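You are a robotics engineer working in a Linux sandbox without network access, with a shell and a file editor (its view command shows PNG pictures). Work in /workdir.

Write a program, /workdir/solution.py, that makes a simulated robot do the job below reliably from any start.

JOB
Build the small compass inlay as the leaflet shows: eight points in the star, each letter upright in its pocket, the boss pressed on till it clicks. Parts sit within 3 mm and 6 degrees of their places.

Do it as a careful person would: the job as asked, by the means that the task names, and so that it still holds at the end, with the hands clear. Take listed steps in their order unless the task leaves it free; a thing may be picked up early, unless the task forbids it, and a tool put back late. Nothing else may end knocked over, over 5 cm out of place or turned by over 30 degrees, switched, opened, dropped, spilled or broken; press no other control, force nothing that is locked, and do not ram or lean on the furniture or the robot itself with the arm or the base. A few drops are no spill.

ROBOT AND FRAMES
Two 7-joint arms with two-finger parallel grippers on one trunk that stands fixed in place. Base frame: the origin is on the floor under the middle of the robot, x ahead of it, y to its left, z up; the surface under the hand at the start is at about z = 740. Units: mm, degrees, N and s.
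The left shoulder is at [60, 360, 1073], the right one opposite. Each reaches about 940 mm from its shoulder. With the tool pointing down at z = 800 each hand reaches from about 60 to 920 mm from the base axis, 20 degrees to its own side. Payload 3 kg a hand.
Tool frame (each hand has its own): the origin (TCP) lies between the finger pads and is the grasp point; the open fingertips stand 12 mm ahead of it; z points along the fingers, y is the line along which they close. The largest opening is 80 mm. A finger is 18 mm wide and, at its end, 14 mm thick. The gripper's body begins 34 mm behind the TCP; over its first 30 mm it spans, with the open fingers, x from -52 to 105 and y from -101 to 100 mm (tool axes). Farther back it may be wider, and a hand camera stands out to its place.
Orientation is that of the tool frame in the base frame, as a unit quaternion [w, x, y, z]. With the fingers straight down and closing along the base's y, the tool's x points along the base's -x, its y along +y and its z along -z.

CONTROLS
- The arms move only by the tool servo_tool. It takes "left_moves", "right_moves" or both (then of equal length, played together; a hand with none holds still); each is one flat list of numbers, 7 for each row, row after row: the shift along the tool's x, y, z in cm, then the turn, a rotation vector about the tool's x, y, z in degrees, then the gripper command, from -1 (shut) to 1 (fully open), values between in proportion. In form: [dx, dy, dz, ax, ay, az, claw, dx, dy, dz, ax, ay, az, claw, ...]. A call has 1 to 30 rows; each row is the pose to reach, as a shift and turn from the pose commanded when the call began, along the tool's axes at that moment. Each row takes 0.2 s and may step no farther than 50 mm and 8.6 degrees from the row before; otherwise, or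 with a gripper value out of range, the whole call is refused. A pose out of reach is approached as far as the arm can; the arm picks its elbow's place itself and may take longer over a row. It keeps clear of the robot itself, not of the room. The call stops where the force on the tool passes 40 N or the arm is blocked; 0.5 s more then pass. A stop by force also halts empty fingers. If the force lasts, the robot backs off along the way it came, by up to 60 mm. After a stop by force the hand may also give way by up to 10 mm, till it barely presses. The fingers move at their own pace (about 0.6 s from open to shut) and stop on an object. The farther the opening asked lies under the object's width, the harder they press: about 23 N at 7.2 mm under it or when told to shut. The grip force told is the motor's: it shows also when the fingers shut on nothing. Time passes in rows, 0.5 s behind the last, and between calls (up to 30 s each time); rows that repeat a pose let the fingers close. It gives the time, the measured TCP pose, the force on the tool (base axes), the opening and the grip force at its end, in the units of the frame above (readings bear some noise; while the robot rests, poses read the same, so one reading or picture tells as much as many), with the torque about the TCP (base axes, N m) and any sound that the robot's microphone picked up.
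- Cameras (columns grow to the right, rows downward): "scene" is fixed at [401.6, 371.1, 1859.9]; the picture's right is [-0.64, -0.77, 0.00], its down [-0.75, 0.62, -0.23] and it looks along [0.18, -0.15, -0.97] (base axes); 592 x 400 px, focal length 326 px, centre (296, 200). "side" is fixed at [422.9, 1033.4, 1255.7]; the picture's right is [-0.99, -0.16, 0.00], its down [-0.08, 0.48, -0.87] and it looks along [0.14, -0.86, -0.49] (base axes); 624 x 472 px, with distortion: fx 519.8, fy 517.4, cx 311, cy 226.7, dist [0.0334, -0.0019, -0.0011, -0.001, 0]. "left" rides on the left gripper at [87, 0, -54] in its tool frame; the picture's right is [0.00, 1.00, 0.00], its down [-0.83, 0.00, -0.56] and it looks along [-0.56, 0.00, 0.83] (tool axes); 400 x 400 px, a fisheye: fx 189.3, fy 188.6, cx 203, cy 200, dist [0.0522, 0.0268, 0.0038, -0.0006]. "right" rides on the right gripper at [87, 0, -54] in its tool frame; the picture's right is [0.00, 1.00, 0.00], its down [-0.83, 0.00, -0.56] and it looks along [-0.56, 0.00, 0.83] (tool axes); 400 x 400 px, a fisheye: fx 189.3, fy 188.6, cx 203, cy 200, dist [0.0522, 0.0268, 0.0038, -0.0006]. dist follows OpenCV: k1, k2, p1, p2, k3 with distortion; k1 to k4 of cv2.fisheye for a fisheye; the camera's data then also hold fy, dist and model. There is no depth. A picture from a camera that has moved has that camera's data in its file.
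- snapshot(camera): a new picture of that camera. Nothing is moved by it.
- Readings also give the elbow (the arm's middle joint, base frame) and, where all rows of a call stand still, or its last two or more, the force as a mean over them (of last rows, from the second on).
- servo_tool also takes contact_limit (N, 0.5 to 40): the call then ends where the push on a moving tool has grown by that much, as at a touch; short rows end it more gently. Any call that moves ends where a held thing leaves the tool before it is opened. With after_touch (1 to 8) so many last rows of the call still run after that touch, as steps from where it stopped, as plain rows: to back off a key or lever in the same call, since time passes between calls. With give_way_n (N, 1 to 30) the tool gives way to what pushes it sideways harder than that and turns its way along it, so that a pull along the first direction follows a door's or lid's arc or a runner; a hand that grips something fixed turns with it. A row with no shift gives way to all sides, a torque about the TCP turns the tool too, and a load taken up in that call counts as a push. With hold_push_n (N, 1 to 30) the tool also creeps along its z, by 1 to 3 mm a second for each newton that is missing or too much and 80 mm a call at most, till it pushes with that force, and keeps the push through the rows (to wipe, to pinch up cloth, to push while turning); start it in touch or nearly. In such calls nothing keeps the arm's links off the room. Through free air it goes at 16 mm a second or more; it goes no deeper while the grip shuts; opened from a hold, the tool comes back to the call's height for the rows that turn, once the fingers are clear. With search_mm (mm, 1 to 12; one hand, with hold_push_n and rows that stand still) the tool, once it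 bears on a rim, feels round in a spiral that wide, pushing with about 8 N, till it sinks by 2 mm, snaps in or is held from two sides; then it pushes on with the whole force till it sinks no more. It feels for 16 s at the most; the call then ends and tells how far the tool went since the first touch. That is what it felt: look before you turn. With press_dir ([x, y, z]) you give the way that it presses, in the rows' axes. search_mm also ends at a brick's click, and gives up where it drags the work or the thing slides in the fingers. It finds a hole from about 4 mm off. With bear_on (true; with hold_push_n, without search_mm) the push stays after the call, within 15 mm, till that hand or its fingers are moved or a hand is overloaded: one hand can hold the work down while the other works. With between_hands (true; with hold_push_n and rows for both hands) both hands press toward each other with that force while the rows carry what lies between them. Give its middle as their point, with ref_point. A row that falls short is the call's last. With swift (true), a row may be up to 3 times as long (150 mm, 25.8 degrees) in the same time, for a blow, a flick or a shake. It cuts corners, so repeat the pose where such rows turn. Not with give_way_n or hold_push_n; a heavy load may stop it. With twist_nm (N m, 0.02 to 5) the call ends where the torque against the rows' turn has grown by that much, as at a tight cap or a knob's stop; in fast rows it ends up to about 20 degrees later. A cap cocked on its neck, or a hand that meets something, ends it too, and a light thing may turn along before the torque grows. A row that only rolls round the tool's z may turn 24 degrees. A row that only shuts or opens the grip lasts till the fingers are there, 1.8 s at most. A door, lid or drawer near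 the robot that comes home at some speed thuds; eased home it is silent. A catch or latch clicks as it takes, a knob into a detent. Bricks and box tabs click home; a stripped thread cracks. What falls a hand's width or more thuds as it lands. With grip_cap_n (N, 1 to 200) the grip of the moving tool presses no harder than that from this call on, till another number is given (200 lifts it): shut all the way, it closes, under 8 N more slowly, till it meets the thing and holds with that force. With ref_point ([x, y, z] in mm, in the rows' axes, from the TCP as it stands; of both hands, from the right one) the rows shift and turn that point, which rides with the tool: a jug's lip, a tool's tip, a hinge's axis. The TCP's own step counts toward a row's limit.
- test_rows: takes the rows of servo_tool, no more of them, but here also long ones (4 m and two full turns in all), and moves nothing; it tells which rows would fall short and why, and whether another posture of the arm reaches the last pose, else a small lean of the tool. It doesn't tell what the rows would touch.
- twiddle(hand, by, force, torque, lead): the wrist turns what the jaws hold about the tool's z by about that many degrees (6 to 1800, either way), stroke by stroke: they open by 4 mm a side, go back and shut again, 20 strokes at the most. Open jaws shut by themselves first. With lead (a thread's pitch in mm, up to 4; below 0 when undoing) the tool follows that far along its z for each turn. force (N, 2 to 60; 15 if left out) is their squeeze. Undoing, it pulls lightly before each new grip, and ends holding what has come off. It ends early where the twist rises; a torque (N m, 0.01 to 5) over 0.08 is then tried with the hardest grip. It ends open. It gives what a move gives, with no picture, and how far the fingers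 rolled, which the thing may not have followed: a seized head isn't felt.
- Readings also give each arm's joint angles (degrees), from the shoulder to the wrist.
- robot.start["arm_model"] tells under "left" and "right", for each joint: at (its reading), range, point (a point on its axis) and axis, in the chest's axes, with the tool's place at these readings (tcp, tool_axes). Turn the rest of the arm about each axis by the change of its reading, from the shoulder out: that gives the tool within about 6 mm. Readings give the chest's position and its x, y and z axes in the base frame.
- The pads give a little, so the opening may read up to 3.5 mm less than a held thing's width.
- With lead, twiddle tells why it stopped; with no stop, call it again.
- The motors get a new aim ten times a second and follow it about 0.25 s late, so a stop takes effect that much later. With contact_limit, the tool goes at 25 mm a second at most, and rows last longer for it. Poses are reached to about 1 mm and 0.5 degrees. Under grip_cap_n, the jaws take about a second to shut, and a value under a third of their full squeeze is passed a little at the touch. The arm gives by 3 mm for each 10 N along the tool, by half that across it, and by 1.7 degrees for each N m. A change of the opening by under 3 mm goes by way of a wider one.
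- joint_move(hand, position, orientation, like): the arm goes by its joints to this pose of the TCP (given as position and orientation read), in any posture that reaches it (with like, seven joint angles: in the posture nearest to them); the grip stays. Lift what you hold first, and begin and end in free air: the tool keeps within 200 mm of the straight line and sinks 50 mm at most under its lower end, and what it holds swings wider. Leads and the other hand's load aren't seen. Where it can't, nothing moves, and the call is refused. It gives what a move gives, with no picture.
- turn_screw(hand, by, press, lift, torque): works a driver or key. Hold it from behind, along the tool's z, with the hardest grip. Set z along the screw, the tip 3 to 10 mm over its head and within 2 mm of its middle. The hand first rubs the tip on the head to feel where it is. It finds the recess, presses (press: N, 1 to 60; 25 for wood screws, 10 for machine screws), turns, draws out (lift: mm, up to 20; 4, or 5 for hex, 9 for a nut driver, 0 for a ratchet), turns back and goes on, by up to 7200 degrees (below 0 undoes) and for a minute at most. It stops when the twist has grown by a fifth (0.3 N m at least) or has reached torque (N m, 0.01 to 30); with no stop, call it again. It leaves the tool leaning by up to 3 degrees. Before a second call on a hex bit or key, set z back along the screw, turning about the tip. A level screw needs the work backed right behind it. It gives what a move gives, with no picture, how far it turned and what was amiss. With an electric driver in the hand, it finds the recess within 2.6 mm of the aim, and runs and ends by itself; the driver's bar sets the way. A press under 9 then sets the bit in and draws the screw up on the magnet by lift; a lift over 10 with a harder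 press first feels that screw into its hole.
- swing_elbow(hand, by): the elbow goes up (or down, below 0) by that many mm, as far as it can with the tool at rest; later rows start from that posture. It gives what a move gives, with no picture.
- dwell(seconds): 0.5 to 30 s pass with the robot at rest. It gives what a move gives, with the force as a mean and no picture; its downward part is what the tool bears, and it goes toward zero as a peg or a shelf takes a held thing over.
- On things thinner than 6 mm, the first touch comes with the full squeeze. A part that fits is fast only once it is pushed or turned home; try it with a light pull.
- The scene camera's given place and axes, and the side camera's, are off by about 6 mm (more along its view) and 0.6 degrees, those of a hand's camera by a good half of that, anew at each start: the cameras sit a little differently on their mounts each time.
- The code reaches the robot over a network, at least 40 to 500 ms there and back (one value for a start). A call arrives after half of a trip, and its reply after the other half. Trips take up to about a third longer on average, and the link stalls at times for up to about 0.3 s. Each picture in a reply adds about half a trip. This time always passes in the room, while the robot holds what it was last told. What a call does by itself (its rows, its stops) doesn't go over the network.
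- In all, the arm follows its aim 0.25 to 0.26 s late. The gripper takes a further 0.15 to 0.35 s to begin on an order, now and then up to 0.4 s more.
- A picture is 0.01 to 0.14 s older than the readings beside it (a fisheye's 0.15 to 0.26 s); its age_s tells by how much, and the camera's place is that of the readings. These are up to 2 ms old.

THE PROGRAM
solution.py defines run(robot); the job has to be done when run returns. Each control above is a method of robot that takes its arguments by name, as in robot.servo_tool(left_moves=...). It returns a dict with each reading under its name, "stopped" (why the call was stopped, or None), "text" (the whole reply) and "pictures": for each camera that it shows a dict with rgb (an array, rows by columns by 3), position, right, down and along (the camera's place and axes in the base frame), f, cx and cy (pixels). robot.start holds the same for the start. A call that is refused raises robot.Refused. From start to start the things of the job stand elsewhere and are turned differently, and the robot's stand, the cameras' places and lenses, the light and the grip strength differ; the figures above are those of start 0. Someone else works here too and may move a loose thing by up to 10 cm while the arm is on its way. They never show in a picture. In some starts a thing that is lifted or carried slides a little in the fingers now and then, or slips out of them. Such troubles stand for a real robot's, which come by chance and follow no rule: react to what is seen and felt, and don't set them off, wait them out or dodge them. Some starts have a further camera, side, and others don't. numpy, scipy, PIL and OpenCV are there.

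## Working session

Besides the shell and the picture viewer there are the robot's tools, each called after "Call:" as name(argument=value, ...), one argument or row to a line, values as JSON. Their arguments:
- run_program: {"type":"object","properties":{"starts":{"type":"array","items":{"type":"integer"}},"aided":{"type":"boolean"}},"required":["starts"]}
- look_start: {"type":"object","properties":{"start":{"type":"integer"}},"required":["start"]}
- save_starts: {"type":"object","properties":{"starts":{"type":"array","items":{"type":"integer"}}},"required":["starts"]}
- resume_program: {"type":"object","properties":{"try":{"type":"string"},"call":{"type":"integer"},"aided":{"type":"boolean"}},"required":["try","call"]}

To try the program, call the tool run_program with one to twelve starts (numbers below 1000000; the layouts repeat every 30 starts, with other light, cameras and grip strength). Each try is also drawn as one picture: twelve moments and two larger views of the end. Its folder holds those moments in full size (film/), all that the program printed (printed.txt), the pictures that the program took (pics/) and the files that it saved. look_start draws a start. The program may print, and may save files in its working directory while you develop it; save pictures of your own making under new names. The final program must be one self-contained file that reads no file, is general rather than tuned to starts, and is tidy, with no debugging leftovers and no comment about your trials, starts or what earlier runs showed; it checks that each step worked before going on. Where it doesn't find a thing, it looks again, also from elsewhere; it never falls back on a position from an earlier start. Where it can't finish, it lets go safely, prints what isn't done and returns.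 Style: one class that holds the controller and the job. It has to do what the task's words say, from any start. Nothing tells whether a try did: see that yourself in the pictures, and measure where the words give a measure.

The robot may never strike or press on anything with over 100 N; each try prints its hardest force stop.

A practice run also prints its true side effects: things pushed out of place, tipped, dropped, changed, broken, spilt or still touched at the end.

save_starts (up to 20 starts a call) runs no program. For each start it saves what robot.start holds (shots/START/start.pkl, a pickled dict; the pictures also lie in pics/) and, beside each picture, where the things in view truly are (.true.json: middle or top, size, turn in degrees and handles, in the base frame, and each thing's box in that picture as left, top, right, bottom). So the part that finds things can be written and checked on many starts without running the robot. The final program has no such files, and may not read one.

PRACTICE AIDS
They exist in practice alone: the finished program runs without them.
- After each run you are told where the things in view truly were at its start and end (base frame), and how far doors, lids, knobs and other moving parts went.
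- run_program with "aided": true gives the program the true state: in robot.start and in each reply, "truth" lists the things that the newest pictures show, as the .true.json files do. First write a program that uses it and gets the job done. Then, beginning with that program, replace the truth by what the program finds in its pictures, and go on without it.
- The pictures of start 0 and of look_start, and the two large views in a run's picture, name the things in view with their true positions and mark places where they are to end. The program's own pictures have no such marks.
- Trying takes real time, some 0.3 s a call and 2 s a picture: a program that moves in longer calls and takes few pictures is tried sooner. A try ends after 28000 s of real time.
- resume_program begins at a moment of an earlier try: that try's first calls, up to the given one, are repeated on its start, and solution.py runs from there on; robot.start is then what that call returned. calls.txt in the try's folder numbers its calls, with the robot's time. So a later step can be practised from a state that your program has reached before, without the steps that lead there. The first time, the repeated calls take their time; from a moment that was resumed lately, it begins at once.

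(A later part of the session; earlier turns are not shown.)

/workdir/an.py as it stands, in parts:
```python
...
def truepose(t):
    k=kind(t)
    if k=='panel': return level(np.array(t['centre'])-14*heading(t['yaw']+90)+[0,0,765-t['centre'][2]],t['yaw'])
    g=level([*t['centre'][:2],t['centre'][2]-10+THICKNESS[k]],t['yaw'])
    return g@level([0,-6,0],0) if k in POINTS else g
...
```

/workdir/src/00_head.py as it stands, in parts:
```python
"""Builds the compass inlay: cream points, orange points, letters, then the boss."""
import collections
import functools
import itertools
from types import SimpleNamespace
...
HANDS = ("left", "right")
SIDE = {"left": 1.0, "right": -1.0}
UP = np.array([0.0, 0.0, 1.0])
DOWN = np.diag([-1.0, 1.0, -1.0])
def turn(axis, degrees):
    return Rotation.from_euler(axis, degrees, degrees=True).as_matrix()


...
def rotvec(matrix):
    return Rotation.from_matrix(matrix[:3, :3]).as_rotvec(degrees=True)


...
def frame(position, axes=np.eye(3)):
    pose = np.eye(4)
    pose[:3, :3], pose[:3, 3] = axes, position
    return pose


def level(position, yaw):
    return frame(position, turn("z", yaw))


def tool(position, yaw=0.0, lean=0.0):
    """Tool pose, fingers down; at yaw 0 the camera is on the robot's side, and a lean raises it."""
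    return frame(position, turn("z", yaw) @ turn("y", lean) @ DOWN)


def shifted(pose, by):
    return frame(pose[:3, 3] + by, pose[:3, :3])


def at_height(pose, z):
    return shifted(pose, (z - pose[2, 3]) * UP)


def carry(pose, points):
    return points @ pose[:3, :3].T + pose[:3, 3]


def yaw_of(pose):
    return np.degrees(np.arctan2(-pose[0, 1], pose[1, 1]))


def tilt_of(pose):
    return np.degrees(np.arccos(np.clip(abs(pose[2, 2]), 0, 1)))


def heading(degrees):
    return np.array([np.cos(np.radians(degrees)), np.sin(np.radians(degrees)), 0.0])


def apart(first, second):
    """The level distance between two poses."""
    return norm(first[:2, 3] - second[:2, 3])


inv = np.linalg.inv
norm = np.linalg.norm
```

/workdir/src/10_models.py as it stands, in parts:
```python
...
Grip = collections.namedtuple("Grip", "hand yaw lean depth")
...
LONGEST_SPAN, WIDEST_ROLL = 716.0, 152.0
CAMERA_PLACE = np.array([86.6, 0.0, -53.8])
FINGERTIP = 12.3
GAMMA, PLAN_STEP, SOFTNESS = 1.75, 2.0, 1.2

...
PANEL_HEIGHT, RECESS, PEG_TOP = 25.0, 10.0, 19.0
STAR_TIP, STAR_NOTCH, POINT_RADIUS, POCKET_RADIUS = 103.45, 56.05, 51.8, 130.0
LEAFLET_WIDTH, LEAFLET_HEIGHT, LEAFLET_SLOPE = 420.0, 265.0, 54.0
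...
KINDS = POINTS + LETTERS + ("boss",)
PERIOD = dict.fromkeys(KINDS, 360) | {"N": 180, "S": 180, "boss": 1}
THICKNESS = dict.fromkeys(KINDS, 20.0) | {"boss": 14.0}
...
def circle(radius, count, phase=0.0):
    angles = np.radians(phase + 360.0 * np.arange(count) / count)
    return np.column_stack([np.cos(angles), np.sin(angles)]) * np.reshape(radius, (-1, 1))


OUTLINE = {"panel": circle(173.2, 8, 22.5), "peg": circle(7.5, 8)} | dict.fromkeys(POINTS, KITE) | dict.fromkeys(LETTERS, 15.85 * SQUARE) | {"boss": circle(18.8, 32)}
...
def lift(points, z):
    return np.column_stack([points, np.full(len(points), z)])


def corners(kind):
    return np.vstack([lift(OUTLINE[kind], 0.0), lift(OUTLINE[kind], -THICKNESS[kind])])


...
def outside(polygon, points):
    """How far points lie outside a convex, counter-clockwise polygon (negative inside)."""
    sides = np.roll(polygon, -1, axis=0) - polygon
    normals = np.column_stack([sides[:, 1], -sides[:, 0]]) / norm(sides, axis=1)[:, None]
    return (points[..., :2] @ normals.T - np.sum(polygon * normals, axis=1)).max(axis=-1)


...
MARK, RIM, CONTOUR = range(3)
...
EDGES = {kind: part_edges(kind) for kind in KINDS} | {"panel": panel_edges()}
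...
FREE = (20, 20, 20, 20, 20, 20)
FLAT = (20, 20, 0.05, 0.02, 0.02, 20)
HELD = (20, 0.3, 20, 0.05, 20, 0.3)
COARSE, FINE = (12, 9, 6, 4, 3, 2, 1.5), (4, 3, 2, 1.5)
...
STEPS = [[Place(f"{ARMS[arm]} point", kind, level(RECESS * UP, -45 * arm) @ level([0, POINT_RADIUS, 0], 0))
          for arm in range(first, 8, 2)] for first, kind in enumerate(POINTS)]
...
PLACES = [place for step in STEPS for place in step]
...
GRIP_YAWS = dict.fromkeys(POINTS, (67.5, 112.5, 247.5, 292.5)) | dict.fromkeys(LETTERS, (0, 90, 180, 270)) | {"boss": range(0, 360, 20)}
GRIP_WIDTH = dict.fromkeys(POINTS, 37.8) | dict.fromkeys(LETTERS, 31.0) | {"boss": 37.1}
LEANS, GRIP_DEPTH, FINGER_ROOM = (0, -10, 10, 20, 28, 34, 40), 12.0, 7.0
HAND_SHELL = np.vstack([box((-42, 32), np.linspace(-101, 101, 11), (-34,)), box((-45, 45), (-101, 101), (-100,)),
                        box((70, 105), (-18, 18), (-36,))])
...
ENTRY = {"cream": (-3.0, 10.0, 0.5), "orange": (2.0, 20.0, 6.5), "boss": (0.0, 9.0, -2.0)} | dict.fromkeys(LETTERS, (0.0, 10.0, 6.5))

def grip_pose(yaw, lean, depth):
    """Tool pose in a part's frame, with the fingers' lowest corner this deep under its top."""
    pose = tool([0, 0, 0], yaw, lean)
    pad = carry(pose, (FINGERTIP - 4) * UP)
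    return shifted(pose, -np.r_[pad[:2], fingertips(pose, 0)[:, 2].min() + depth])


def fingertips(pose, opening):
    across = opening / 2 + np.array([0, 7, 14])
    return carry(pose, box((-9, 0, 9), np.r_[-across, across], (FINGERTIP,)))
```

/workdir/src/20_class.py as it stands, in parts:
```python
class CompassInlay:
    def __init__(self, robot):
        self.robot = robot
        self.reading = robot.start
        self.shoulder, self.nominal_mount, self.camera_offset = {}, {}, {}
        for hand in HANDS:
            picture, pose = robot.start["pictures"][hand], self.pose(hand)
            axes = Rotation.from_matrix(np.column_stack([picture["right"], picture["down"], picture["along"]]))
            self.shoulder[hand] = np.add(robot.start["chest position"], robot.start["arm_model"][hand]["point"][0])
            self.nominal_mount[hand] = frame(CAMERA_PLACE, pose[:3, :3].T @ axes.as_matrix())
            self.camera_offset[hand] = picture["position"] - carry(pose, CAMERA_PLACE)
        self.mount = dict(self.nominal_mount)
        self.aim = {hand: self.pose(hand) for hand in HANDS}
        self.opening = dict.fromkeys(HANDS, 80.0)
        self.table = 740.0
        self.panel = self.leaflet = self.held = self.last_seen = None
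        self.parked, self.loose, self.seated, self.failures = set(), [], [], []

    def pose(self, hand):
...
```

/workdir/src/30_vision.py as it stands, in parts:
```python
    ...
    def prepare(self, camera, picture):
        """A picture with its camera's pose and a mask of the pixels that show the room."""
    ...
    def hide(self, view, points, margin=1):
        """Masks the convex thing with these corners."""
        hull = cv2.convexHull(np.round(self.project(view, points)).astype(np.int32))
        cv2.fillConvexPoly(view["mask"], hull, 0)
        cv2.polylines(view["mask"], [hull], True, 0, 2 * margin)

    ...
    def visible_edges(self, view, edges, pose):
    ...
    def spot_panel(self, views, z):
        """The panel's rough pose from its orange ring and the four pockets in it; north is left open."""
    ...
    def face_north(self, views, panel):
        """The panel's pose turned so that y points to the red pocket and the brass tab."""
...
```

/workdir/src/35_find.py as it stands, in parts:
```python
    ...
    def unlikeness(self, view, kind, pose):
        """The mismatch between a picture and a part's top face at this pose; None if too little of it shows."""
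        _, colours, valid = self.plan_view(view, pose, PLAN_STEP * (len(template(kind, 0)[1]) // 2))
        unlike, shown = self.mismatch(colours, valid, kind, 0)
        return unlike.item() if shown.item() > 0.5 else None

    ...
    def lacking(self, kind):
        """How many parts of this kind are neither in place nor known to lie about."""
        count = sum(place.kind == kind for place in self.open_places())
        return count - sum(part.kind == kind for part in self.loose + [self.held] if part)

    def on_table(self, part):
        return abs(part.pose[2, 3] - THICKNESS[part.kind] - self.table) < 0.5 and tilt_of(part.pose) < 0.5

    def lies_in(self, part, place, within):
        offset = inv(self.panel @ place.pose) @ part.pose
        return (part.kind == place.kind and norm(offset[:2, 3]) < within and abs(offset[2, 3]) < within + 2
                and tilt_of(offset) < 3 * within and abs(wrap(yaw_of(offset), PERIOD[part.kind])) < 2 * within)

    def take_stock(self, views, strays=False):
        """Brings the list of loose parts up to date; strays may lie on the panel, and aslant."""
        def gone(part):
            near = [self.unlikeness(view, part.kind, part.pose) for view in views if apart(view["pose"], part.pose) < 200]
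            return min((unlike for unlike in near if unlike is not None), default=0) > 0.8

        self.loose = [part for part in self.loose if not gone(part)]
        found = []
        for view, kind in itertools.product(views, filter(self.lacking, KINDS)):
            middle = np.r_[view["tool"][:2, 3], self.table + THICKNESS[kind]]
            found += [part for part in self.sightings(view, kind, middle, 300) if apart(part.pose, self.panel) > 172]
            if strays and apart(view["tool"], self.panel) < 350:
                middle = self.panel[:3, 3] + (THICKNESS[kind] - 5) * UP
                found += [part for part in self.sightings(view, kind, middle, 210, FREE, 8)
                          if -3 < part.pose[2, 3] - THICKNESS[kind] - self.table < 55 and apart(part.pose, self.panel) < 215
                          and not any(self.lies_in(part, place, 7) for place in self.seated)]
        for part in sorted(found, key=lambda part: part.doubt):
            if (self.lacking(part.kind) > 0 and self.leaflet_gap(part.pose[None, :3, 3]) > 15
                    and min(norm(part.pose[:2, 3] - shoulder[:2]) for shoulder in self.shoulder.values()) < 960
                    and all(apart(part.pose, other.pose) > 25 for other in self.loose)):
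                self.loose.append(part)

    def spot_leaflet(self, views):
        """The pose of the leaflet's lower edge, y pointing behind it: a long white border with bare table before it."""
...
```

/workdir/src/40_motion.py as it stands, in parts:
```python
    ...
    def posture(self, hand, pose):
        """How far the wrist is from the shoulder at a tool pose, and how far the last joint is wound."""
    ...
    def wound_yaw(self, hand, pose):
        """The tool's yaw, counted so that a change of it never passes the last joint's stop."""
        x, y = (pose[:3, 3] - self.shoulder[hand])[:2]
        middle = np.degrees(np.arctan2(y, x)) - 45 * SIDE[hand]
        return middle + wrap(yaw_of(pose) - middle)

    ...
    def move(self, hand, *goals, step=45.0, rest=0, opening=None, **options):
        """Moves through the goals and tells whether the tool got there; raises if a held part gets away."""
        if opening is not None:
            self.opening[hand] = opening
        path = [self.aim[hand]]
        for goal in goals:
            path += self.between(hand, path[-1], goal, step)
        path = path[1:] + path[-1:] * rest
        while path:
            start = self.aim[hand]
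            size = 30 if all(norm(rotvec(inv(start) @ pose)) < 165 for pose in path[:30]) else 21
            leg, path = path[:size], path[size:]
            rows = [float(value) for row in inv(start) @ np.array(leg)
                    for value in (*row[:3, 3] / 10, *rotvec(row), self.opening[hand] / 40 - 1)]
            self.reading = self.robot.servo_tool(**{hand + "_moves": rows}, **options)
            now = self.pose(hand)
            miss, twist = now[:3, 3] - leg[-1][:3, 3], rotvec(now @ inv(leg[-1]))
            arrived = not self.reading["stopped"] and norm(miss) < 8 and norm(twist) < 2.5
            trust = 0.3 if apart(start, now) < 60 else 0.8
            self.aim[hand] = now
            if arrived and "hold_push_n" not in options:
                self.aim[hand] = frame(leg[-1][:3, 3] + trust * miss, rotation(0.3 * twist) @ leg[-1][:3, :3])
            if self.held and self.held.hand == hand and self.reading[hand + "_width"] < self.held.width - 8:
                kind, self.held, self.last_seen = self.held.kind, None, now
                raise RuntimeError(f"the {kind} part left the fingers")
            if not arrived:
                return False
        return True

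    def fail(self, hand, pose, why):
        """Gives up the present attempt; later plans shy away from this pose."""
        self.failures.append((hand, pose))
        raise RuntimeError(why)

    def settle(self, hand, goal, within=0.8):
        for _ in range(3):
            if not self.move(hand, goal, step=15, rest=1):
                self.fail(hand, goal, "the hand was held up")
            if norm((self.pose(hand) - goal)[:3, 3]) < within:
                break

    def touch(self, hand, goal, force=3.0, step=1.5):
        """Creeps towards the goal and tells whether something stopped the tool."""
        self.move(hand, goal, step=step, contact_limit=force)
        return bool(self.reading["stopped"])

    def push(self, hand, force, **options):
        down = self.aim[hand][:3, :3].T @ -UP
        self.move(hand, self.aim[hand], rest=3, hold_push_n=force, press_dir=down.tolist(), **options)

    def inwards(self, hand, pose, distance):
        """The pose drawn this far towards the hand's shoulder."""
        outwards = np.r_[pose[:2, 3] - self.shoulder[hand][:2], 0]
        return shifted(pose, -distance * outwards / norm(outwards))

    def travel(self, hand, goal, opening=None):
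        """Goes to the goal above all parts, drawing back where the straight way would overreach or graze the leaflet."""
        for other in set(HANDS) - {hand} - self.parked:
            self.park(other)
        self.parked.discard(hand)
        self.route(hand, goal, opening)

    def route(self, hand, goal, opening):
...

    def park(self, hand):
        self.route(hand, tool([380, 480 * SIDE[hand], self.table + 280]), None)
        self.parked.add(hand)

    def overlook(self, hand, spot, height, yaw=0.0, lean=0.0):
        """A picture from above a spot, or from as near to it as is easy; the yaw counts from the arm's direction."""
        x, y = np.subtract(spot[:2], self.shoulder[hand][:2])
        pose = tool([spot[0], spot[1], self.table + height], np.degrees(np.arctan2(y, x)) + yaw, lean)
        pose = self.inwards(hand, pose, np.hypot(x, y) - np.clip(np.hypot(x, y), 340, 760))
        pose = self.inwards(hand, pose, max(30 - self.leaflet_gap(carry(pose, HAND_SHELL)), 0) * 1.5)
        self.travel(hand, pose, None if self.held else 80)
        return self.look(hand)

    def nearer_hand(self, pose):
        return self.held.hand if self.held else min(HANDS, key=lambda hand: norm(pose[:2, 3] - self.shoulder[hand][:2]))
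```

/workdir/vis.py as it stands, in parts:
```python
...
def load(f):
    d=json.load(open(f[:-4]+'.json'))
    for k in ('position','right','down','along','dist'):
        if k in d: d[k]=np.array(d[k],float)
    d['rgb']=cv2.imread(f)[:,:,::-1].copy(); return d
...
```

```bash
cd /workdir && python - <<'EOF'
def sub(f,a,b):
    s=open(f).read(); assert a in s,(f,a); open(f,'w').write(s.replace(a,b))
m='src/40_motion.py'
sub(m,'''    def push(self, hand, force, **options):
        down = self.aim[hand][:3, :3].T @ -UP
        self.move(hand, self.aim[hand], rest=3, hold_push_n=force, press_dir=down.tolist(), **options)

    def inwards(self, hand, pose, distance):
        """The pose drawn this far towards the hand's shoulder."""
        outwards = np.r_[pose[:2, 3] - self.shoulder[hand][:2], 0]
        return shifted(pose, -distance * outwards / norm(outwards))
''','''    def approach(self, hand, goal):
        if self.touch(hand, goal, 4.0, 3.0):
            self.fail(hand, goal, "the hand met something on its way down")
        self.settle(hand, goal)

    def push(self, hand, force, way=(0, 0, 0), **options):
        down = self.aim[hand][:3, :3].T @ -UP
        self.move(hand, shifted(self.aim[hand], way), step=4, rest=3, hold_push_n=force, press_dir=down.tolist(), **options)

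    def distance(self, hand, pose):
        return norm(pose[:2, 3] - self.shoulder[hand][:2])

    def bearing(self, hand, pose):
        x, y = pose[:2, 3] - self.shoulder[hand][:2]
        return np.degrees(np.arctan2(y, x))

    def inwards(self, hand, pose, distance):
        """The pose drawn this far towards the hand's shoulder."""
        return shifted(pose, -distance * heading(self.bearing(hand, pose)))
''')
sub(m,'''        x, y = (pose[:3, 3] - self.shoulder[hand])[:2]
        middle = np.degrees(np.arctan2(y, x)) - 45 * SIDE[hand]
''','''        middle = self.bearing(hand, pose) - 45 * SIDE[hand]
''')
sub(m,'''        for other in set(HANDS) - {hand} - self.parked:
            self.park(other)
        self.parked.discard(hand)
        self.route(hand, goal, opening)
''','''        if hand != self.hand:
            self.park(self.hand)
        self.hand = hand
        self.route(hand, goal, opening)
''')
s=open(m).read()
s=s[:s.index('    def park(')]+'''    def park(self, hand):
        self.route(hand, tool([380, 480 * SIDE[hand], self.table + 280]), None)

    def overlook(self, hand, spot, height, yaw=0.0, lean=0.0):
        """A picture from above a pose, or from as near to it as is easy; the yaw counts from the arm's direction."""
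        pose = tool([*spot[:2, 3], self.table + height], self.bearing(hand, spot) + yaw * SIDE[hand], lean)
        pose = self.inwards(hand, pose, self.distance(hand, spot) - np.clip(self.distance(hand, spot), 340, 760))
        pose = self.inwards(hand, pose, max(30 - self.leaflet_gap(carry(pose, HAND_SHELL)), 0) * 1.5)
        self.travel(hand, pose, None if self.held else 80)
        return self.look(hand)

    def hand_for(self, pose):
        """The hand at work, unless it is empty and the other one is much nearer."""
        return self.hand if self.held else min(HANDS, key=lambda hand: self.distance(hand, pose) - 100 * (hand == self.hand))
'''
s=s.replace('''            if self.held and self.held.hand == hand and self.reading[hand + "_width"] < self.held.width - 8:''','''            self.clicked |= "snap" in (self.reading.get("heard") or "")
            if self.held and self.reading[hand + "_width"] < GRIP_WIDTH[self.held.kind] - 8:''')
s=s.replace('''                kind, self.held, self.last_seen = self.held.kind, None, now
''','''                kind, self.held = self.held.kind, None
''')
open(m,'w').write(s)
sub('src/20_class.py','''        self.table = 740.0
        self.panel = self.leaflet = self.held = self.last_seen = None
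        self.parked, self.loose, self.seated, self.failures = set(), [], [], []
''','''        self.hand, self.table, self.clicked = HANDS[0], NOMINAL_TABLE, False
        self.panel = self.leaflet = self.held = None
        self.loose, self.seated, self.failures = [], {}, []
''')
sub('src/10_models.py','FINGERTIP = 12.3\n','FINGERTIP, NOMINAL_TABLE = 12.3, 740.0\n')
f='src/35_find.py'
sub(f,'''        count = sum(place.kind == kind for place in self.open_places())
''','''        count = sum(place.kind == kind and place.name not in self.seated for place in PLACES)
''')
sub(f,'for place in self.seated)]','for place in self.seated.values())]')
sub(f,'''                    and min(norm(part.pose[:2, 3] - shoulder[:2]) for shoulder in self.shoulder.values()) < 960
''','''                    and min(self.distance(hand, part.pose) for hand in HANDS) < 960
''')
EOF
cat > src/45_plan.py <<'EOF'

    # ------------------------------------------------------------------ planning

    def leaflet_gap(self, points):
        if self.leaflet is None:
            return np.inf
        x, y, z = carry(inv(self.leaflet), points).T
        before = z * np.cos(np.radians(LEAFLET_SLOPE)) - y * np.sin(np.radians(LEAFLET_SLOPE))
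        return np.max([before, abs(x) - LEAFLET_WIDTH / 2, z - LEAFLET_HEIGHT], axis=0).min()

    def obstacles(self, spot, without=None):
        """Outline, inverse level pose and top height of each thing on the table near a pose."""
        things = [(part.kind, part.pose) for part in self.loose if part is not without]
        things += [(place.kind, self.panel @ place.pose) for place in self.seated.values()]
        near = [(OUTLINE[kind], pose, carry(pose, corners(kind))[:, 2].max()) for kind, pose in things if apart(pose, spot) < 190]
        near += [(OUTLINE["panel"], self.panel, self.panel[2, 3]), (OUTLINE["peg"], self.panel, self.panel[2, 3] + PEG_TOP)]
        return [(outline, inv(level(pose[:3, 3], yaw_of(pose))), top) for outline, pose, top in near]

    def headroom(self, points, obstacles, margin):
        """How far each of these points can sink before it meets something."""
        ground = np.full(len(points), self.table)
        for outline, inverse, top in obstacles:
            ground = np.where(outside(outline, carry(inverse, points)) < margin, np.maximum(ground, top), ground)
        return points[:, 2] - ground

    def strain(self, hand, pose):
        """How unwelcome a tool pose is: near the arm's limits or the leaflet, or like one that has failed."""
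        span, roll = self.posture(hand, pose)
        if span > LONGEST_SPAN or abs(roll + 45) > WIDEST_ROLL:
            return np.inf
        failed = sum(other == hand and apart(pose, bad) < 45 and norm(rotvec(inv(bad) @ pose)) < 15 for other, bad in self.failures)
        return ((max(span - 695, 0, 270 - span) / 11) ** 2 + max(abs(roll + 45) - 110, 0) / 30 + failed
                + max(25 - self.leaflet_gap(carry(pose, HAND_SHELL)), 0) / 2)

    def grips(self, kind, pose, drop, without=None):
        """Cost and greatest depth of each grip (hand, yaw, lean) on a part at a pose, or this far above it."""
        obstacles, ways = self.obstacles(pose, without), {}
        for hand, yaw, lean in itertools.product(HANDS, GRIP_YAWS[kind], LEANS):
            on_top = pose @ grip_pose(yaw, lean, 0)
            cost = self.strain(hand, shifted(on_top, -GRIP_DEPTH * UP)) + (lean / 25) ** 2
            if cost < np.inf:
                tips = fingertips(on_top, GRIP_WIDTH[kind] + FINGER_ROOM * (1 + (drop < 0)))
                depth = min(self.headroom(tips, obstacles, 2.0).min() + drop, GRIP_DEPTH)
                shell = self.headroom(carry(on_top, HAND_SHELL), obstacles, 8.0).min() - depth + max(drop, 0)
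                ways[hand, yaw, lean] = (cost + max(4 - shell, 0) / 2, depth)
        return ways

    @staticmethod
    def pair(taking, leaving):
        """The cheapest Grip that serves at both ends of a carry, with its cost."""
        best = (np.inf, None)
        for key in sorted(taking.keys() & leaving.keys()):
            (first, depth), (second, other) = taking[key], leaving[key]
            bite = min(depth, other) - 9 * np.sin(np.radians(abs(key[2])))
            cost = first + second + 0.15 * max(10 - bite, 0) + 2 * max(5.5 - bite, 0)
            if cost < best[0]:
                best = (cost, Grip(*key, max(min(depth, other), 5.0)))
        return best

    def seats(self, place):
        """The turns in which a part is right in this place, each with its grips."""
        turns = [place._replace(pose=place.pose @ level([0, 0, 0], yaw)) for yaw in range(0, 360, max(PERIOD[place.kind], 90))]
        return [(turned, self.grips(place.kind, self.panel @ turned.pose, ENTRY[place.kind][2])) for turned in turns]

    def rests(self, kind, near, without=None):
        """Poses on bare table round the panel at which a part can be set down, near a pose and handy for both arms."""
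        reach, free = np.abs(OUTLINE[kind]).max(), []
        spots = self.panel[:2, 3] + np.vstack([circle(205 + reach, 20), circle(265 + reach, 20, 9)])
        for x, y in spots[(spots[:, 0] > 420) & (spots[:, 0] < 800) & (abs(spots[:, 1]) < 480)]:
            spot = level([x, y, self.table + THICKNESS[kind]], 0)
            around = carry(spot, lift(np.vstack([circle(radius, 16) for radius in (5, 25, reach + 15)]), 0))
            if (self.leaflet_gap(around) > 50 and all(apart(spot, bad) > 45 for _, bad in self.failures[-5:])
                    and self.headroom(around, self.obstacles(spot, without), 8.0).min() > THICKNESS[kind] - 1):
                free.append(spot)
        free.sort(key=lambda spot: apart(spot, near) + 3 * max(0, *(self.distance(hand, spot) - 740 for hand in HANDS)))
        return [spot @ level([0, 0, 0], yaw) for spot in free[:4] for yaw in range(0, 360, 45)]

    def plan_direct(self, parts, seats):
        """The cheapest carry of one of these parts to a place: cost, part, Grip and place."""
        plans = [(np.inf, None, None, None)]
        for part in parts:
            taking = self.grips(part.kind, part.pose, -2.5, part)
            for place, leaving in seats:
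                cost, grip = self.pair(taking, leaving) if place.kind == part.kind else (np.inf, None)
                if grip:
                    cost += apart(part.pose, self.panel @ place.pose) / 1000 + 0.3 * (grip.hand != self.hand)
                    plans.append((cost, part, grip, place))
        return min(plans, key=lambda plan: plan[0])

    def plan_relay(self, part, seats):
        """The cheapest way to a place by a rest on the table: cost of both carries, part, first Grip and rest."""
        taking, plans = self.grips(part.kind, part.pose, -2.5, part), [(np.inf, None, None, None)]
        for rest in self.rests(part.kind, part.pose, part):
            first, grip = self.pair(taking, self.grips(part.kind, rest, 0, part))
            again = self.grips(part.kind, rest, -2.5, part)
            second = min((self.pair(again, leaving)[0] for place, leaving in seats if place.kind == part.kind), default=0)
            plans.append((first + second + 2 + apart(part.pose, rest) / 1000, part, grip, rest))
        return min(plans, key=lambda plan: plan[0])
EOF
cat > src/50_survey.py <<'EOF'

    # ------------------------------------------------------------------ taking bearings

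    def scan_room(self):
        """Finds the panel and the leaflet roughly, with both arms out of the scene camera's way."""
        for hand in HANDS:
            self.park(hand)
        views = [self.look(camera) for camera in ("scene", *HANDS)]
        self.panel = self.face_north(views[:1], self.spot_panel(views[:1], self.table + PANEL_HEIGHT)[0])
        self.leaflet = self.spot_leaflet(views)[1]

    def feel_table(self, hand):
        """Learns the table's height from a touch on the panel's ring."""
        spots = [self.panel @ level([x, y, FINGERTIP], 0) for x, y in circle(POCKET_RADIUS, 4, 45)]
        spot = min(spots, key=lambda spot: self.distance(hand, spot))
        contact = tool(spot[:3, 3], self.bearing(hand, spot))
        self.travel(hand, shifted(contact, 25 * UP), 0)
        if self.touch(hand, shifted(contact, -15 * UP)):
            self.push(hand, 3)
            self.table = self.pose(hand)[2, 3] - FINGERTIP - PANEL_HEIGHT
            self.panel = at_height(self.panel, self.table + PANEL_HEIGHT)

    def calibrate(self, hand):
        """Learns from views of the panel where it lies and where the hand's camera sits."""
        for _ in range(5):
            views = [self.overlook(hand, self.panel, 160)]
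            rough, score = self.spot_panel(views, self.table + PANEL_HEIGHT)
            if score < 0.4:
                self.scan_room()
                continue
            self.panel = rough
            if hand == HANDS[0]:
                self.feel_table(hand)
            middle = self.inwards(hand, self.panel, max(self.distance(hand, self.panel) - 720, 0))
            views += [self.overlook(hand, shifted(middle, (x, y * SIDE[hand], 0)), *stance) for x, y, *stance in CALIBRATION]
            self.panel, misfit = self.fit_mount(hand, views, self.face_north(views, self.panel))
            if misfit < 0.6:
                return
            self.mount[hand] = self.nominal_mount[hand]
        raise RuntimeError(f"the {hand} camera got no steady view of the panel")

    def track_panel(self, view, guess):
        """Takes the panel's pose from a picture, if that shows it near the guess."""
        view = dict(view, mask=view["mask"].copy())
        covers = [(place.kind, guess @ place.pose) for place in self.seated.values()]
        covers += [(self.held.kind, view["tool"] @ self.held.pose)] if self.held else []
        for kind, pose in covers:
            self.hide(view, carry(pose, corners(kind)), 2)
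        pose, support = self.fit([view], EDGES["panel"], guess, FLAT, COARSE)
        found = support > 0.72 and len(self.visible_edges(view, EDGES["panel"], pose)) > 60
        if found:
            self.panel = level([*pose[:2, 3], self.table + PANEL_HEIGHT], yaw_of(pose))
        return found

    def find_panel(self):
        """Looks for the panel from above, from one side after another; returns the picture that shows it."""
        for yaw in (0, -60, 40, -120):
            view = self.overlook(self.hand_for(self.panel), self.panel, 110 if self.held else 160, yaw)
            rough, score = self.spot_panel([view], self.table + PANEL_HEIGHT)
            if self.track_panel(view, self.panel) or self.track_panel(view, self.face_north([view], rough)):
                return view
            if score > 0.4:
                self.panel = self.face_north([view], rough)
            elif not self.held:
                self.scan_room()
        raise RuntimeError("the panel is not to be seen")

    def survey(self):
        """Looks over the table on both sides of the panel, more closely each time, till no part is missing."""
        for height, yaw, xs, ys in SURVEYS:
            if any(map(self.lacking, KINDS)):
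                hands = sorted(HANDS, key=lambda hand: hand != self.hand)
                self.take_stock([self.overlook(hand, level([x, self.panel[1, 3] + SIDE[hand] * y, 0], 0), height, yaw)
                                 for hand in hands for y in ys for x in xs], strays=bool(yaw))

    def measure(self, views, place):
        """The part that lies in or nearly in a place, if the pictures show one there."""
        edges = EDGES[place.kind][EDGES[place.kind]["sort"] != CONTOUR]
        seat, found = self.panel @ place.pose, []
        for rise in (0, 5, 10):
            pose, support = self.fit(views, edges, shifted(seat, rise * UP), FREE, COARSE[2:])
            unlikes = [unlike for unlike in (self.unlikeness(view, place.kind, pose) for view in views) if unlike is not None]
            found.append(SimpleNamespace(kind=place.kind, pose=pose, doubt=min(unlikes, default=1) + 1 - support))
            if found[0].doubt < 0.75 and self.lies_in(found[0], place, TOLERANCE):
                return found[0]
        part = min(found, key=lambda part: part.doubt)
        return part if part.doubt < 0.75 and self.lies_in(part, place, 9) else None
EOF
cat > src/60_job.py <<'EOF'

    # ------------------------------------------------------------------ handling parts

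    def forget(self, part):
        self.loose = [other for other in self.loose if other is not part]

    def pick(self, part, grip):
        hand, kind, relative = grip.hand, part.kind, grip_pose(*grip[1:])
        slack = FLAT if self.on_table(part) else FREE
        self.travel(hand, shifted(part.pose @ relative @ frame(-20 * UP), 30 * UP), GRIP_WIDTH[kind] + 2 * FINGER_ROOM)
        view = self.look(hand)
        pose, support = self.fit([view], EDGES[kind], part.pose, slack, COARSE[1:])
        unlike = self.unlikeness(view, kind, pose)
        self.forget(part)
        if unlike is None or unlike + 1 - support > 0.8:
            raise RuntimeError(f"the {kind} part is not where it was seen")
        goal = pose @ relative
        self.approach(hand, shifted(goal, (grip.depth + 3) * UP))
        if self.touch(hand, goal, 4.0, 2.0):
            self.fail(hand, goal, f"a finger met something beside the {kind} part")
        self.settle(hand, goal)
        self.move(hand, self.aim[hand], rest=5, opening=0)
        if abs(self.reading[hand + "_width"] - GRIP_WIDTH[kind]) > 2.5:
            raise RuntimeError(f"the fingers missed the {kind} part")
        guess = inv(self.pose(hand)) @ pose
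        guess[1, 3] = 0
        view = self.look(hand)
        pose, support = self.fit([view], EDGES[kind], view["tool"] @ guess, slack, COARSE[2:])
        if support < 0.5:
            raise RuntimeError(f"the {kind} part does not sit in the fingers as meant")
        self.held = SimpleNamespace(kind=kind, pose=inv(view["tool"]) @ pose, grip=grip)

    def track_held(self, view):
        """Follows the held part if the picture shows that it has slid in the fingers."""
        edges, before = EDGES[self.held.kind], view["tool"] @ self.held.pose
        pose, support = self.fit([view], edges, before, FLAT, FINE)
        if support < 0.6 or apart(pose, before) > 1.3 or abs(yaw_of(inv(before) @ pose)) > 2:
            guesses = [view["tool"] @ frame([0, 0, sink], turn("y", tilt)) @ self.held.pose for sink in (0, 4) for tilt in (0, -8, 8)]
            pose, support = max((self.fit([view], edges, guess, HELD, COARSE[2:], self.held.pose[:3, :3]) for guess in guesses),
                                key=lambda fit: fit[1])
        if support < 0.5:
            raise RuntimeError(f"the {self.held.kind} part has slid in the fingers")
        self.held.pose = inv(view["tool"]) @ pose

    def let_go(self):
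        """Opens the fingers just enough, and rises."""
        hand, self.held = self.hand, None
        self.move(hand, self.aim[hand], rest=4, opening=min(max(self.reading[hand + "_width"] + FINGER_ROOM, self.opening[hand]), 80))
        self.move(hand, at_height(self.aim[hand], max(self.aim[hand][2, 3], self.table + 80)), step=12)

    def set_down(self, rest):
        hand, kind = self.hand, self.held.kind
        goal = rest @ inv(self.held.pose)
        self.travel(hand, at_height(goal, self.table + 80))
        if self.touch(hand, shifted(goal, 8 * UP), 4.0, 3.0):
            self.fail(hand, goal, "something lies where the part was to be set down")
        self.touch(hand, shifted(goal, -3 * UP))
        self.let_go()
        self.loose.append(SimpleNamespace(kind=kind, pose=rest, doubt=0.0))

    def put_away(self):
        """Sets the held part down on the nearest free spot that this grip can reach."""
        hand, now = self.hand, self.aim[self.hand]

        def cost(rest):
            ways = self.grips(self.held.kind, rest, 0)
            return ways.get(self.held.grip[:3], (np.inf,))[0] + norm(rotvec(inv(now) @ rest @ inv(self.held.pose))) / 200

        rest = min(self.rests(self.held.kind, now), key=cost, default=None)
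        if rest is None:
            raise RuntimeError(f"there is no free spot for the {hand} hand's part")
        self.set_down(rest)

    def insert(self, place):
        """Brings the held part into its place; the first touch tells whether it has gone in or stands on a rim."""
        hand, (outwards, entry, _) = self.hand, ENTRY[place.kind]

        def tool_at(y, z):
            return self.panel @ place.pose @ level([0, y, z], 0) @ inv(self.held.pose)

        def is_in():
            return self.clicked if place.kind == "boss" else (self.pose(hand) - tool_at(0, 0))[2, 3] < RECESS - 2.2

        for _ in range(5):
            if self.strain(hand, tool_at(0, 0)) == np.inf:
                raise RuntimeError(f"the place of the {place.name} is out of reach with this grip")
            self.travel(hand, at_height(tool_at(0, 0), self.table + 80))
            view = self.look(hand)
            self.track_held(view)
            if not self.track_panel(view, self.panel):
                self.find_panel()
                continue
            self.approach(hand, tool_at(outwards, entry + 3))
            self.touch(hand, tool_at(outwards, 2.5))
            for _ in range(2):
                if not is_in():
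                    self.push(hand, 20 if place.kind == "boss" else 8, search_mm=4)
            if is_in() and place.kind == "cream":
                self.touch(hand, tool_at(3, 2.5), 2.0, 1.0)
            if is_in() and self.track_panel(self.look(hand), self.panel):
                return self.let_go()
        self.fail(hand, tool_at(0, 0), f"the {place.name} did not go in")

    def drag(self, spot, way, force, without=None):
        """Lays the shut fingertips on a spot and draws what lies under them along the way."""
        spot = level(spot[:3, 3], self.bearing(self.hand_for(spot), spot))
        ways = self.grips("boss", spot, GRIP_DEPTH, without)
        if not ways:
            raise RuntimeError("a part lies out of reach")
        hand, yaw, lean = min(ways, key=lambda key: ways[key][0] + self.distance(key[0], spot) / 1000)
        contact = spot @ grip_pose(yaw, lean, 0)
        self.travel(hand, shifted(contact, 25 * UP), 0)
        self.approach(hand, shifted(contact, 6 * UP))
        if self.touch(hand, shifted(contact, -4 * UP)):
            self.push(hand, force)
            self.push(hand, force, way)
        self.move(hand, shifted(self.aim[hand], 25 * UP), step=10)

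    def draw_near(self, part):
        """Draws a far part towards the nearer arm, along the freest lane."""
        hand = min(HANDS, key=lambda hand: self.distance(hand, part.pose))
        obstacles, length = self.obstacles(part.pose, part), np.clip(self.distance(hand, part.pose) - 770, 40, 100)

        def clearance(way):
            lane = part.pose[:3, 3] + np.linspace(0.3, 1, 4)[:, None] * way
            return min(outside(outline, carry(inverse, lane)).min() for outline, inverse, _ in obstacles)

        ways = [-length * heading(self.bearing(hand, part.pose) + swerve) for swerve in (0, -20, 20, -40, 40)]
        self.drag(part.pose, max(ways, key=lambda way: min(clearance(way), 60)), 4, part)
        self.forget(part)
        self.take_stock([self.overlook(self.hand, self.aim[self.hand], 130)])

    def draw_panel(self, place):
        """Draws the panel a little towards the arm that is nearer to a place out of reach."""
        hand = min(HANDS, key=lambda hand: self.distance(hand, self.panel @ place.pose))
        spots = [self.panel @ level([x, y, 0], 0) for x, y in circle(POCKET_RADIUS, 4, 45)]
        self.drag(min(spots, key=lambda spot: self.distance(hand, spot)), -25 * heading(self.bearing(hand, self.panel)), 25)
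        self.find_panel()

    # ------------------------------------------------------------------ the job

    def inspect(self, places):
        """Looks at these places from two sides, and presses home what lies nearly right; tells what is in place."""
        for attempt in range(3):
            middle, height = (self.panel, 150) if len(places) > 1 else (self.panel @ places[0].pose, 100)
            views = [self.overlook(self.hand_for(middle), middle, height, 0)]
            views.append(self.overlook(self.hand, middle, height, -90))
            if not all(self.track_panel(view, self.panel) for view in views):
                raise RuntimeError("the panel has moved")
            amiss = []
            for place in places:
                part = self.measure(views, place)
                self.seated.pop(place.name, None)
                if part and self.lies_in(part, place, TOLERANCE) and (place.kind != "boss" or self.clicked):
                    self.seated[place.name] = place
                elif part:
                    amiss.append((part, place))
            if not amiss or attempt == 2:
                return views
            places = [place for _, place in amiss]
            for part, place in amiss:
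                way = (self.panel @ place.pose - part.pose)[:3, 3] * (1, 1, 0)
                self.drag(part.pose, way, 30 if place.kind == "boss" else 6)

    def recover(self):
        """Empties the hand, and finds out afresh where everything near it and on the panel lies."""
        where = self.aim[self.hand]
        if self.held:
            self.find_panel()
            self.put_away()
            where = self.aim[self.hand]
        else:
            self.let_go()
        views = [self.overlook(self.hand, where, 170)]
        if not self.track_panel(views[0], self.panel):
            views.append(self.find_panel())
        self.take_stock(views)
        if any(map(self.lacking, KINDS)) or apart(where, self.panel) < 200:
            self.take_stock(views + self.inspect(PLACES), strays=True)

    def advance(self, step):
        """Does the next useful thing for a step of the leaflet."""
        places = [place for place in step if place.name not in self.seated]
        kinds = {place.kind for place in places}
        if not any(part.kind in kinds for part in self.loose):
            self.survey()
        strays = [part for part in self.loose if not self.on_table(part)]
        parts = [part for part in self.loose if part.kind in kinds]
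        if not parts:
            raise RuntimeError(f"no {places[0].kind} part is to be seen")
        seats = [] if strays else [seat for place in places for seat in self.seats(place)]
        plan = self.plan_direct(parts, seats)
        if plan[0] > 4:
            far = [part for part in parts if min(self.distance(hand, part.pose) for hand in HANDS) > 810]
            if far and not strays:
                return self.draw_near(far[0])
            plan = min([plan] + [self.plan_relay(part, seats) for part in strays or parts], key=lambda plan: plan[0])
        cost, part, grip, goal = plan
        if cost > 14 and not strays and max(min(self.distance(hand, self.panel @ place.pose) for hand in HANDS) for place in places) > 830:
            return self.draw_panel(places[0])
        if cost == np.inf:
            raise RuntimeError(f"there is no way to bring the {places[0].name} to its place")
        self.pick(part, grip)
        if not isinstance(goal, Place):
            return self.set_down(goal)
        self.insert(goal)
        self.seated[goal.name] = goal
        self.inspect([goal] if len(places) > 1 else list(self.seated.values()))
        if goal.name not in self.seated:
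            raise RuntimeError(f"the {goal.name} does not lie in its place")

    def open_step(self):
        return next((step for step in STEPS if any(place.name not in self.seated for place in step)), None)

    def build(self):
        troubles, calibrated, unsure = (RuntimeError, self.robot.Refused), False, False
        for _ in range(60):
            try:
                if not calibrated:
                    self.scan_room()
                    for hand in HANDS:
                        self.calibrate(hand)
                    calibrated = True
                elif unsure:
                    self.recover()
                elif self.open_step():
                    self.advance(self.open_step())
                else:
                    break
                unsure = False
            except troubles as trouble:
                print(f"Looking again: {trouble}.")
                unsure = True
        for action in [self.put_away] * bool(self.held) + [self.let_go, lambda: self.park(self.hand)]:
            with contextlib.suppress(*troubles):
                action()
        missing = [place.name for place in PLACES if place.name not in self.seated]
        print(f"Not in place: {', '.join(missing)}." if missing else "The compass is built.")


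def run(robot):
    CompassInlay(robot).build()
EOF
python - <<'EOF'
def sub(f,a,b):
    s=open(f).read(); assert a in s,(f,a); open(f,'w').write(s.replace(a,b))
sub('/workdir/src/00_head.py','import collections\n','import collections\nimport contextlib\n')
sub('/workdir/src/10_models.py','''

def grip_pose(''','''TOLERANCE = 2.6

# Views of the panel for calibration (x, y, height, yaw, lean), and rounds of views of the table (height, yaw, xs, ys).
CALIBRATION = ((0, 70, 110, 50, 0), (-50, 0, 130, -90, 0), (-40, 50, 140, -170, 20))
SURVEYS = ((220, 0, (470, 630, 790), (350,)), (170, -60, (440, 620, 800), (150, 330, 510)))


def grip_pose(''')
EOF
cat > devlog.py <<'EOF'


import pickle, time, copy, traceback
np.set_printoptions(suppress=True, precision=1, linewidth=200)
_Base = CompassInlay
class Logged(_Base):
    log, notes, calls = [], [], 0
    def note(self, *a):
        self.notes.append(f"[{self.calls} {self.reading.get('clock', 0):.0f}s p{len(self.log)}] " + ' '.join(str(x) for x in a))
    def state(self):
        return copy.deepcopy({k: v for k, v in self.__dict__.items() if k not in ('robot', 'reading', 'calls')})
    def look(self, camera):
        r = self.robot.snapshot(camera=camera); p = r['pictures'][camera]; self.calls += 1
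        tag = '/'.join(f.name for f in traceback.extract_stack()[:-1] if hasattr(_Base, f.name) and f.name not in ('build', 'advance', 'overlook'))
        self.log.append((tag, camera, p, {k: v for k, v in self.reading.items() if k not in ('pictures', 'text')}, r.get('truth'), self.state(), self.calls))
        return self.prepare(camera, p)
    def move(self, hand, *goals, **o):
        try: ok = super().move(hand, *goals, **o)
        finally:
            r = self.reading
            if 'hold_push_n' in o or 'contact_limit' in o or r['stopped'] or r.get('heard'):
                self.note('    mv', {k: v for k, v in o.items() if k in ('contact_limit', 'hold_push_n', 'search_mm')}, 'miss', (self.pose(hand) - goals[-1])[:3, 3], 'F', r[hand + '_force'], 'w', r[hand + '_width'], (r['stopped'] or '').split('): ')[-1][:60], r.get('heard') or '')
        if not ok and not r['stopped'] and 'hold_push_n' not in o: self.note('    SHORT', (self.pose(hand) - goals[-1])[:3, 3], rotvec(self.pose(hand) @ inv(goals[-1])), self.posture(hand, goals[-1]), r[hand + '_joint angles'])
        return ok
    def fit_mount(self, hand, views, panel):
        p, m = super().fit_mount(hand, views, panel); D = inv(self.nominal_mount[hand]) @ self.mount[hand]
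        self.note('cal', hand, p[:3, 3], f'{yaw_of(p):.2f} misfit {m:.2f}', D[:3, 3], rotvec(D), f'table {self.table:.2f}'); return p, m
    def track_panel(self, view, guess):
        old = self.panel; ok = super().track_panel(view, guess); d = inv(old) @ self.panel
        if not ok or norm(d[:2, 3]) > 1 or abs(yaw_of(d)) > .5: self.note('   panel', ok, d[:2, 3], f'{yaw_of(d):.1f} s{self.sup:.2f}')
        return ok
    def fit(self, *a):
        p, self.sup = super().fit(*a); return p, self.sup
    def track_held(self, view):
        old = self.held.pose
        try: super().track_held(view)
        finally: self.note('   held', (self.held.pose - old)[:3, 3], rotvec(self.held.pose @ inv(old)), f's{self.sup:.2f}')
    def take_stock(self, views, strays=False):
        super().take_stock(views, strays)
        self.note('stock', ' '.join(f"{p.kind[0]}({p.pose[0,3]:.0f},{p.pose[1,3]:.0f}{'' if self.on_table(p) else ' z%.0f t%.0f' % (p.pose[2,3], tilt_of(p.pose))} {p.doubt:.2f})" for p in self.loose), 'lacking', [k for k in KINDS if self.lacking(k)])
    def measure(self, views, place):
        p = super().measure(views, place)
        if p: d = inv(self.panel @ place.pose) @ p.pose; self.note('   meas', place.name, d[:3, 3], rotvec(d), f'{p.doubt:.2f}', '' if self.lies_in(p, place, TOLERANCE) else 'AMISS')
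        elif place.name in self.seated: self.note('   meas', place.name, 'NONE')
        return p
    def pick(self, part, grip):
        self.note('PICK', part.kind, part.pose[:3, 3], tuple(grip[:3]), f'{grip.depth:.1f}'); super().pick(part, grip)
        self.note('   got', (inv(self.held.pose) - grip_pose(*grip[1:]))[:3, 3], rotvec(self.held.pose @ grip_pose(*grip[1:])), f's{self.sup:.2f}', self.reading[grip.hand + '_width'])
    def insert(self, place): self.note(' INSERT', place.name); super().insert(place)
    def set_down(self, rest): self.note(' SET DOWN', rest[:3, 3]); super().set_down(rest)
    def drag(self, spot, way, force, without=None): self.note(' DRAG', spot[:3, 3], way, force); super().drag(spot, way, force, without)
class Counting:
    def __init__(self, robot): self.r = robot
    def __getattr__(self, name): return getattr(self.r, name)
    def servo_tool(self, **k): self.c.calls += 1; return self.r.servo_tool(**k)
_print = print
def run(robot):
    global print
    r = Counting(robot); c = r.c = Logged(r); short = []
    def print(*a): c.note('!!', *a); short.append(' '.join(map(str, a)).replace('Looking again: ', ''))
    try: c.build()
    except Exception: c.note(traceback.format_exc()); short.append(traceback.format_exc()[-400:])
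    finally:
        pickle.dump(c.log, open('log.pkl', 'wb')); open('notes.txt', 'w').write('\n'.join(c.notes) + '\n')
        _print(' | '.join(short)[-600:])
EOF
cat > t17.py <<'EOF'
from an import *
from truth import things
class Dry(CompassInlay):
    def pick(self,part,g):
        self.hand=g.hand; self.forget(part); self.held=SimpleNamespace(kind=part.kind); self.g=g; self.s1=self.strain(g.hand,part.pose@grip_pose(*g[1:]))
    def tell(self,tag,P):
        g=self.g; s2=self.strain(g.hand,P@grip_pose(*g[1:]))
        if g.lean or tag or self.s1>1.5 or s2>1.5 or g.depth<6.4: self.out.append(f"{tag}{self.held.kind[0]} L{g.lean} d{g.depth:.0f} {self.s1:.1f}/{s2:.1f}")
    def insert(self,p): self.tell('',self.panel@p.pose); self.held=None
    def set_down(self,r): self.tell('RELAY ',r); self.loose.append(SimpleNamespace(kind=self.held.kind,pose=r)); self.held=None
    def inspect(self,p): pass
    def draw_near(self,part): self.part=part; super().draw_near(part); self.loose.append(part)
    def drag(self,spot,way,force,without=None):
        w=self.grips('boss',level(spot[:3,3],self.bearing(self.hand_for(spot),spot)),12,without); k=min(w,key=lambda k:w[k][0]) if w else None
        self.out.append(f'DRAG {without and without.kind} {k} {w and round(w[k][0],1)}')
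        if without: without.pose=shifted(without.pose,way)
        else: self.panel=shifted(self.panel,way)
    def overlook(self,*a): pass
    def take_stock(self,*a): pass
    def find_panel(self): pass
def world(s):
    st=pickle.load(open(f'shots/{s}/start.pkl','rb')); c=Dry(types.SimpleNamespace(start=st)); c.out=[]
    T=things(s); c.panel=truepose([t for t in T if kind(t)=='panel'][0]); c.leaflet=c.spot_leaflet([c.prepare(k,q) for k,q in st['pictures'].items() if k!='side'])[1]
    c.loose=[SimpleNamespace(kind=kind(t),pose=truepose(t)) for t in T if kind(t) in KINDS]
    return c
if __name__=='__main__':
  for s in map(int,sys.argv[1:]):
    c=world(s); t0=time.time()
    for n in range(22):
        if not c.open_step(): break
        try: c.advance(c.open_step())
        except RuntimeError as e: c.out.append('FAIL '+str(e)); break
    print(s,round(time.time()-t0),len(c.seated),', '.join(c.out),flush=True)
EOF
(python t17.py $(seq 0 14) > o1.txt 2>&1 &  python t17.py $(seq 15 29) > o2.txt 2>&1; wait); cat o1.txt o2.txt
```

```text
0 4 13 S L-10 d12 1.2/0.2, RELAY N L0 d12 0.0/0.0
1 3 13 c L20 d10 0.0/0.0, DRAG cream ('right', 160, 28) 1.3, c L-10 d10 0.0/0.0, o L-10 d6 0.7/0.0, E L10 d8 0.0/0.0, RELAY N L0 d12 0.0/0.0, N L28 d12 0.0/0.0
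2 2 13 o L-10 d6 0.0/0.0, N L20 d12 0.0/0.0
3 5 13 DRAG cream ('left', 180, 40) 3.8, RELAY o L0 d12 0.0/0.0, S L-10 d12 0.0/0.0, DRAG N ('right', 160, 20) 0.6, RELAY N L0 d12 0.0/0.0, N L-10 d12 0.0/1.1, DRAG boss ('right', 180, 40) 3.9, b L-10 d12 0.0/0.0
4 4 13 c L-10 d10 0.0/1.0, RELAY c L0 d12 0.0/0.0, DRAG orange ('right', 220, 40) 4.4, RELAY o L-10 d12 0.0/0.0, W L10 d12 0.1/0.0, N L20 d12 0.0/0.0, b L20 d12 0.0/0.4
5 2 13 o L-10 d6 0.0/0.0, o L10 d6 0.3/0.0, DRAG orange ('right', 160, 28) 1.3, W L-10 d12 0.0/0.0, N L20 d12 0.0/0.0
6 2 13 c L-10 d10 0.6/0.0, DRAG cream ('right', 160, 28) 1.3, c L20 d10 0.0/0.3, DRAG cream ('left', 0, -10) 0.2, c L20 d10 1.1/0.0, o L10 d6 0.0/1.2, N L-10 d12 0.0/0.0, W L-10 d8 1.0/0.6
7 5 13 c L-10 d10 0.0/0.0, c L-10 d10 0.7/0.0, DRAG cream ('right', 180, 40) 3.6, c L-10 d10 0.0/0.0, RELAY o L0 d12 0.0/0.0, W L20 d10 0.2/0.0, RELAY N L10 d12 0.0/0.0, N L20 d12 0.0/0.1
8 2 13 N L-10 d12 0.0/0.0, W L28 d11 0.1/0.0, b L-10 d12 0.0/0.0
9 2 13 W L20 d10 0.0/0.0, N L28 d12 0.0/0.1
10 7 13 c L10 d10 0.0/0.5, DRAG orange ('left', 180, 20) 1.5, DRAG W ('right', 160, 28) 1.8, RELAY W L0 d12 0.0/0.0, RELAY N L0 d12 0.0/0.0, N L10 d12 0.0/0.0
11 8 13 c L10 d10 0.0/0.0, DRAG cream ('right', 160, 20) 1.1, RELAY c L-10 d12 0.0/0.0, c L-10 d10 0.0/0.0, o L-10 d6 0.0/0.0, DRAG orange ('left', 200, 20) 0.6, E L10 d8 0.0/0.4, RELAY W L0 d12 0.0/0.0, N L34 d12 0.1/0.4
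12 2 13 E L-10 d12 0.0/0.0, N L20 d12 0.0/0.0, DRAG W ('right', 180, 20) 1.5, W L-10 d8 0.0/0.0
13 7 13 c L20 d10 1.0/0.4, RELAY o L0 d12 0.0/0.0, RELAY W L0 d12 0.0/0.0, RELAY N L-10 d12 0.0/0.0, N L-10 d12 0.0/0.0, b L-10 d12 0.0/0.0
14 6 13 c L-10 d10 0.1/0.0, S L-10 d8 0.0/0.0, RELAY W L0 d12 0.0/0.0, RELAY N L0 d12 0.0/0.0, N L-10 d12 0.0/0.0, b L28 d12 0.0/0.0
15 4 13 c L20 d10 0.3/0.0, W L10 d12 0.0/0.4, RELAY N L0 d12 0.0/0.0, DRAG boss ('right', 160, 28) 1.5, b L-10 d12 0.0/0.0
16 6 13 c L-10 d10 0.0/0.0, RELAY c L0 d12 0.0/0.0, DRAG orange ('right', 160, 28) 1.4, RELAY o L0 d12 0.0/0.0, W L10 d12 0.0/0.0, E L-10 d12 0.0/0.0, RELAY N L0 d12 0.0/0.0, N L28 d12 0.0/0.0, b L-10 d12 0.0/0.0
17 2 13 c L10 d10 0.0/0.0, N L-10 d12 0.0/0.0, b L28 d12 0.0/0.0
18 7 13 DRAG cream ('right', 160, 20) 0.6, c L10 d10 1.9/0.5, RELAY W L0 d12 0.0/0.0, RELAY N L0 d12 0.0/0.0, N L-10 d12 0.0/0.8, b L20 d12 0.3/0.0
19 2 13 DRAG cream ('right', 200, 40) 3.3, c L-10 d10 0.5/0.4, DRAG W ('right', 160, 28) 1.8
20 2 13 N L-10 d12 0.0/0.1
21 3 13 c L10 d10 0.0/0.6, DRAG orange ('right', 160, 28) 1.3, DRAG orange ('left', 200, 28) 1.6, E L-10 d8 0.0/0.0, N L28 d12 0.0/0.0, RELAY W L0 d12 0.3/0.0
22 2 13 DRAG cream ('left', 180, 28) 2.4, c L-10 d10 0.0/0.0, o L10 d6 0.6/0.0, E L-10 d12 0.3/0.0, N L20 d12 0.0/0.0, DRAG W ('right', 220, 34) 2.7, W L28 d11 0.6/0.0, b L-10 d12 0.0/0.0
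23 2 13 N L-10 d12 0.0/1.2, W L20 d10 0.0/0.0, b L0 d12 inf/0.0
24 2 13 c L-10 d10 1.9/0.0, DRAG cream ('left', 180, 34) 3.0, N L-10 d12 0.0/0.0, W L-10 d8 0.0/0.9
25 2 13 N L10 d12 0.0/0.0
26 2 13 c L20 d10 0.0/0.0, DRAG cream ('left', 200, 34) 2.2, DRAG cream ('right', 160, 28) 1.3, c L10 d10 0.0/0.0, DRAG orange ('left', 200, 28) 1.3, N L20 d12 0.0/0.0, W L20 d10 0.0/0.0
27 2 13 W L20 d10 0.0/0.0, N L28 d12 0.0/0.1
28 5 13 RELAY c L-10 d12 0.1/0.0, N L-10 d12 0.0/0.0, RELAY W L0 d12 0.0/0.0, DRAG boss ('right', 160, 34) 1.9
29 2 13 N L-10 d12 0.0/0.2, W L10 d8 0.0/0.0, b L-10 d12 1.6/0.0
```

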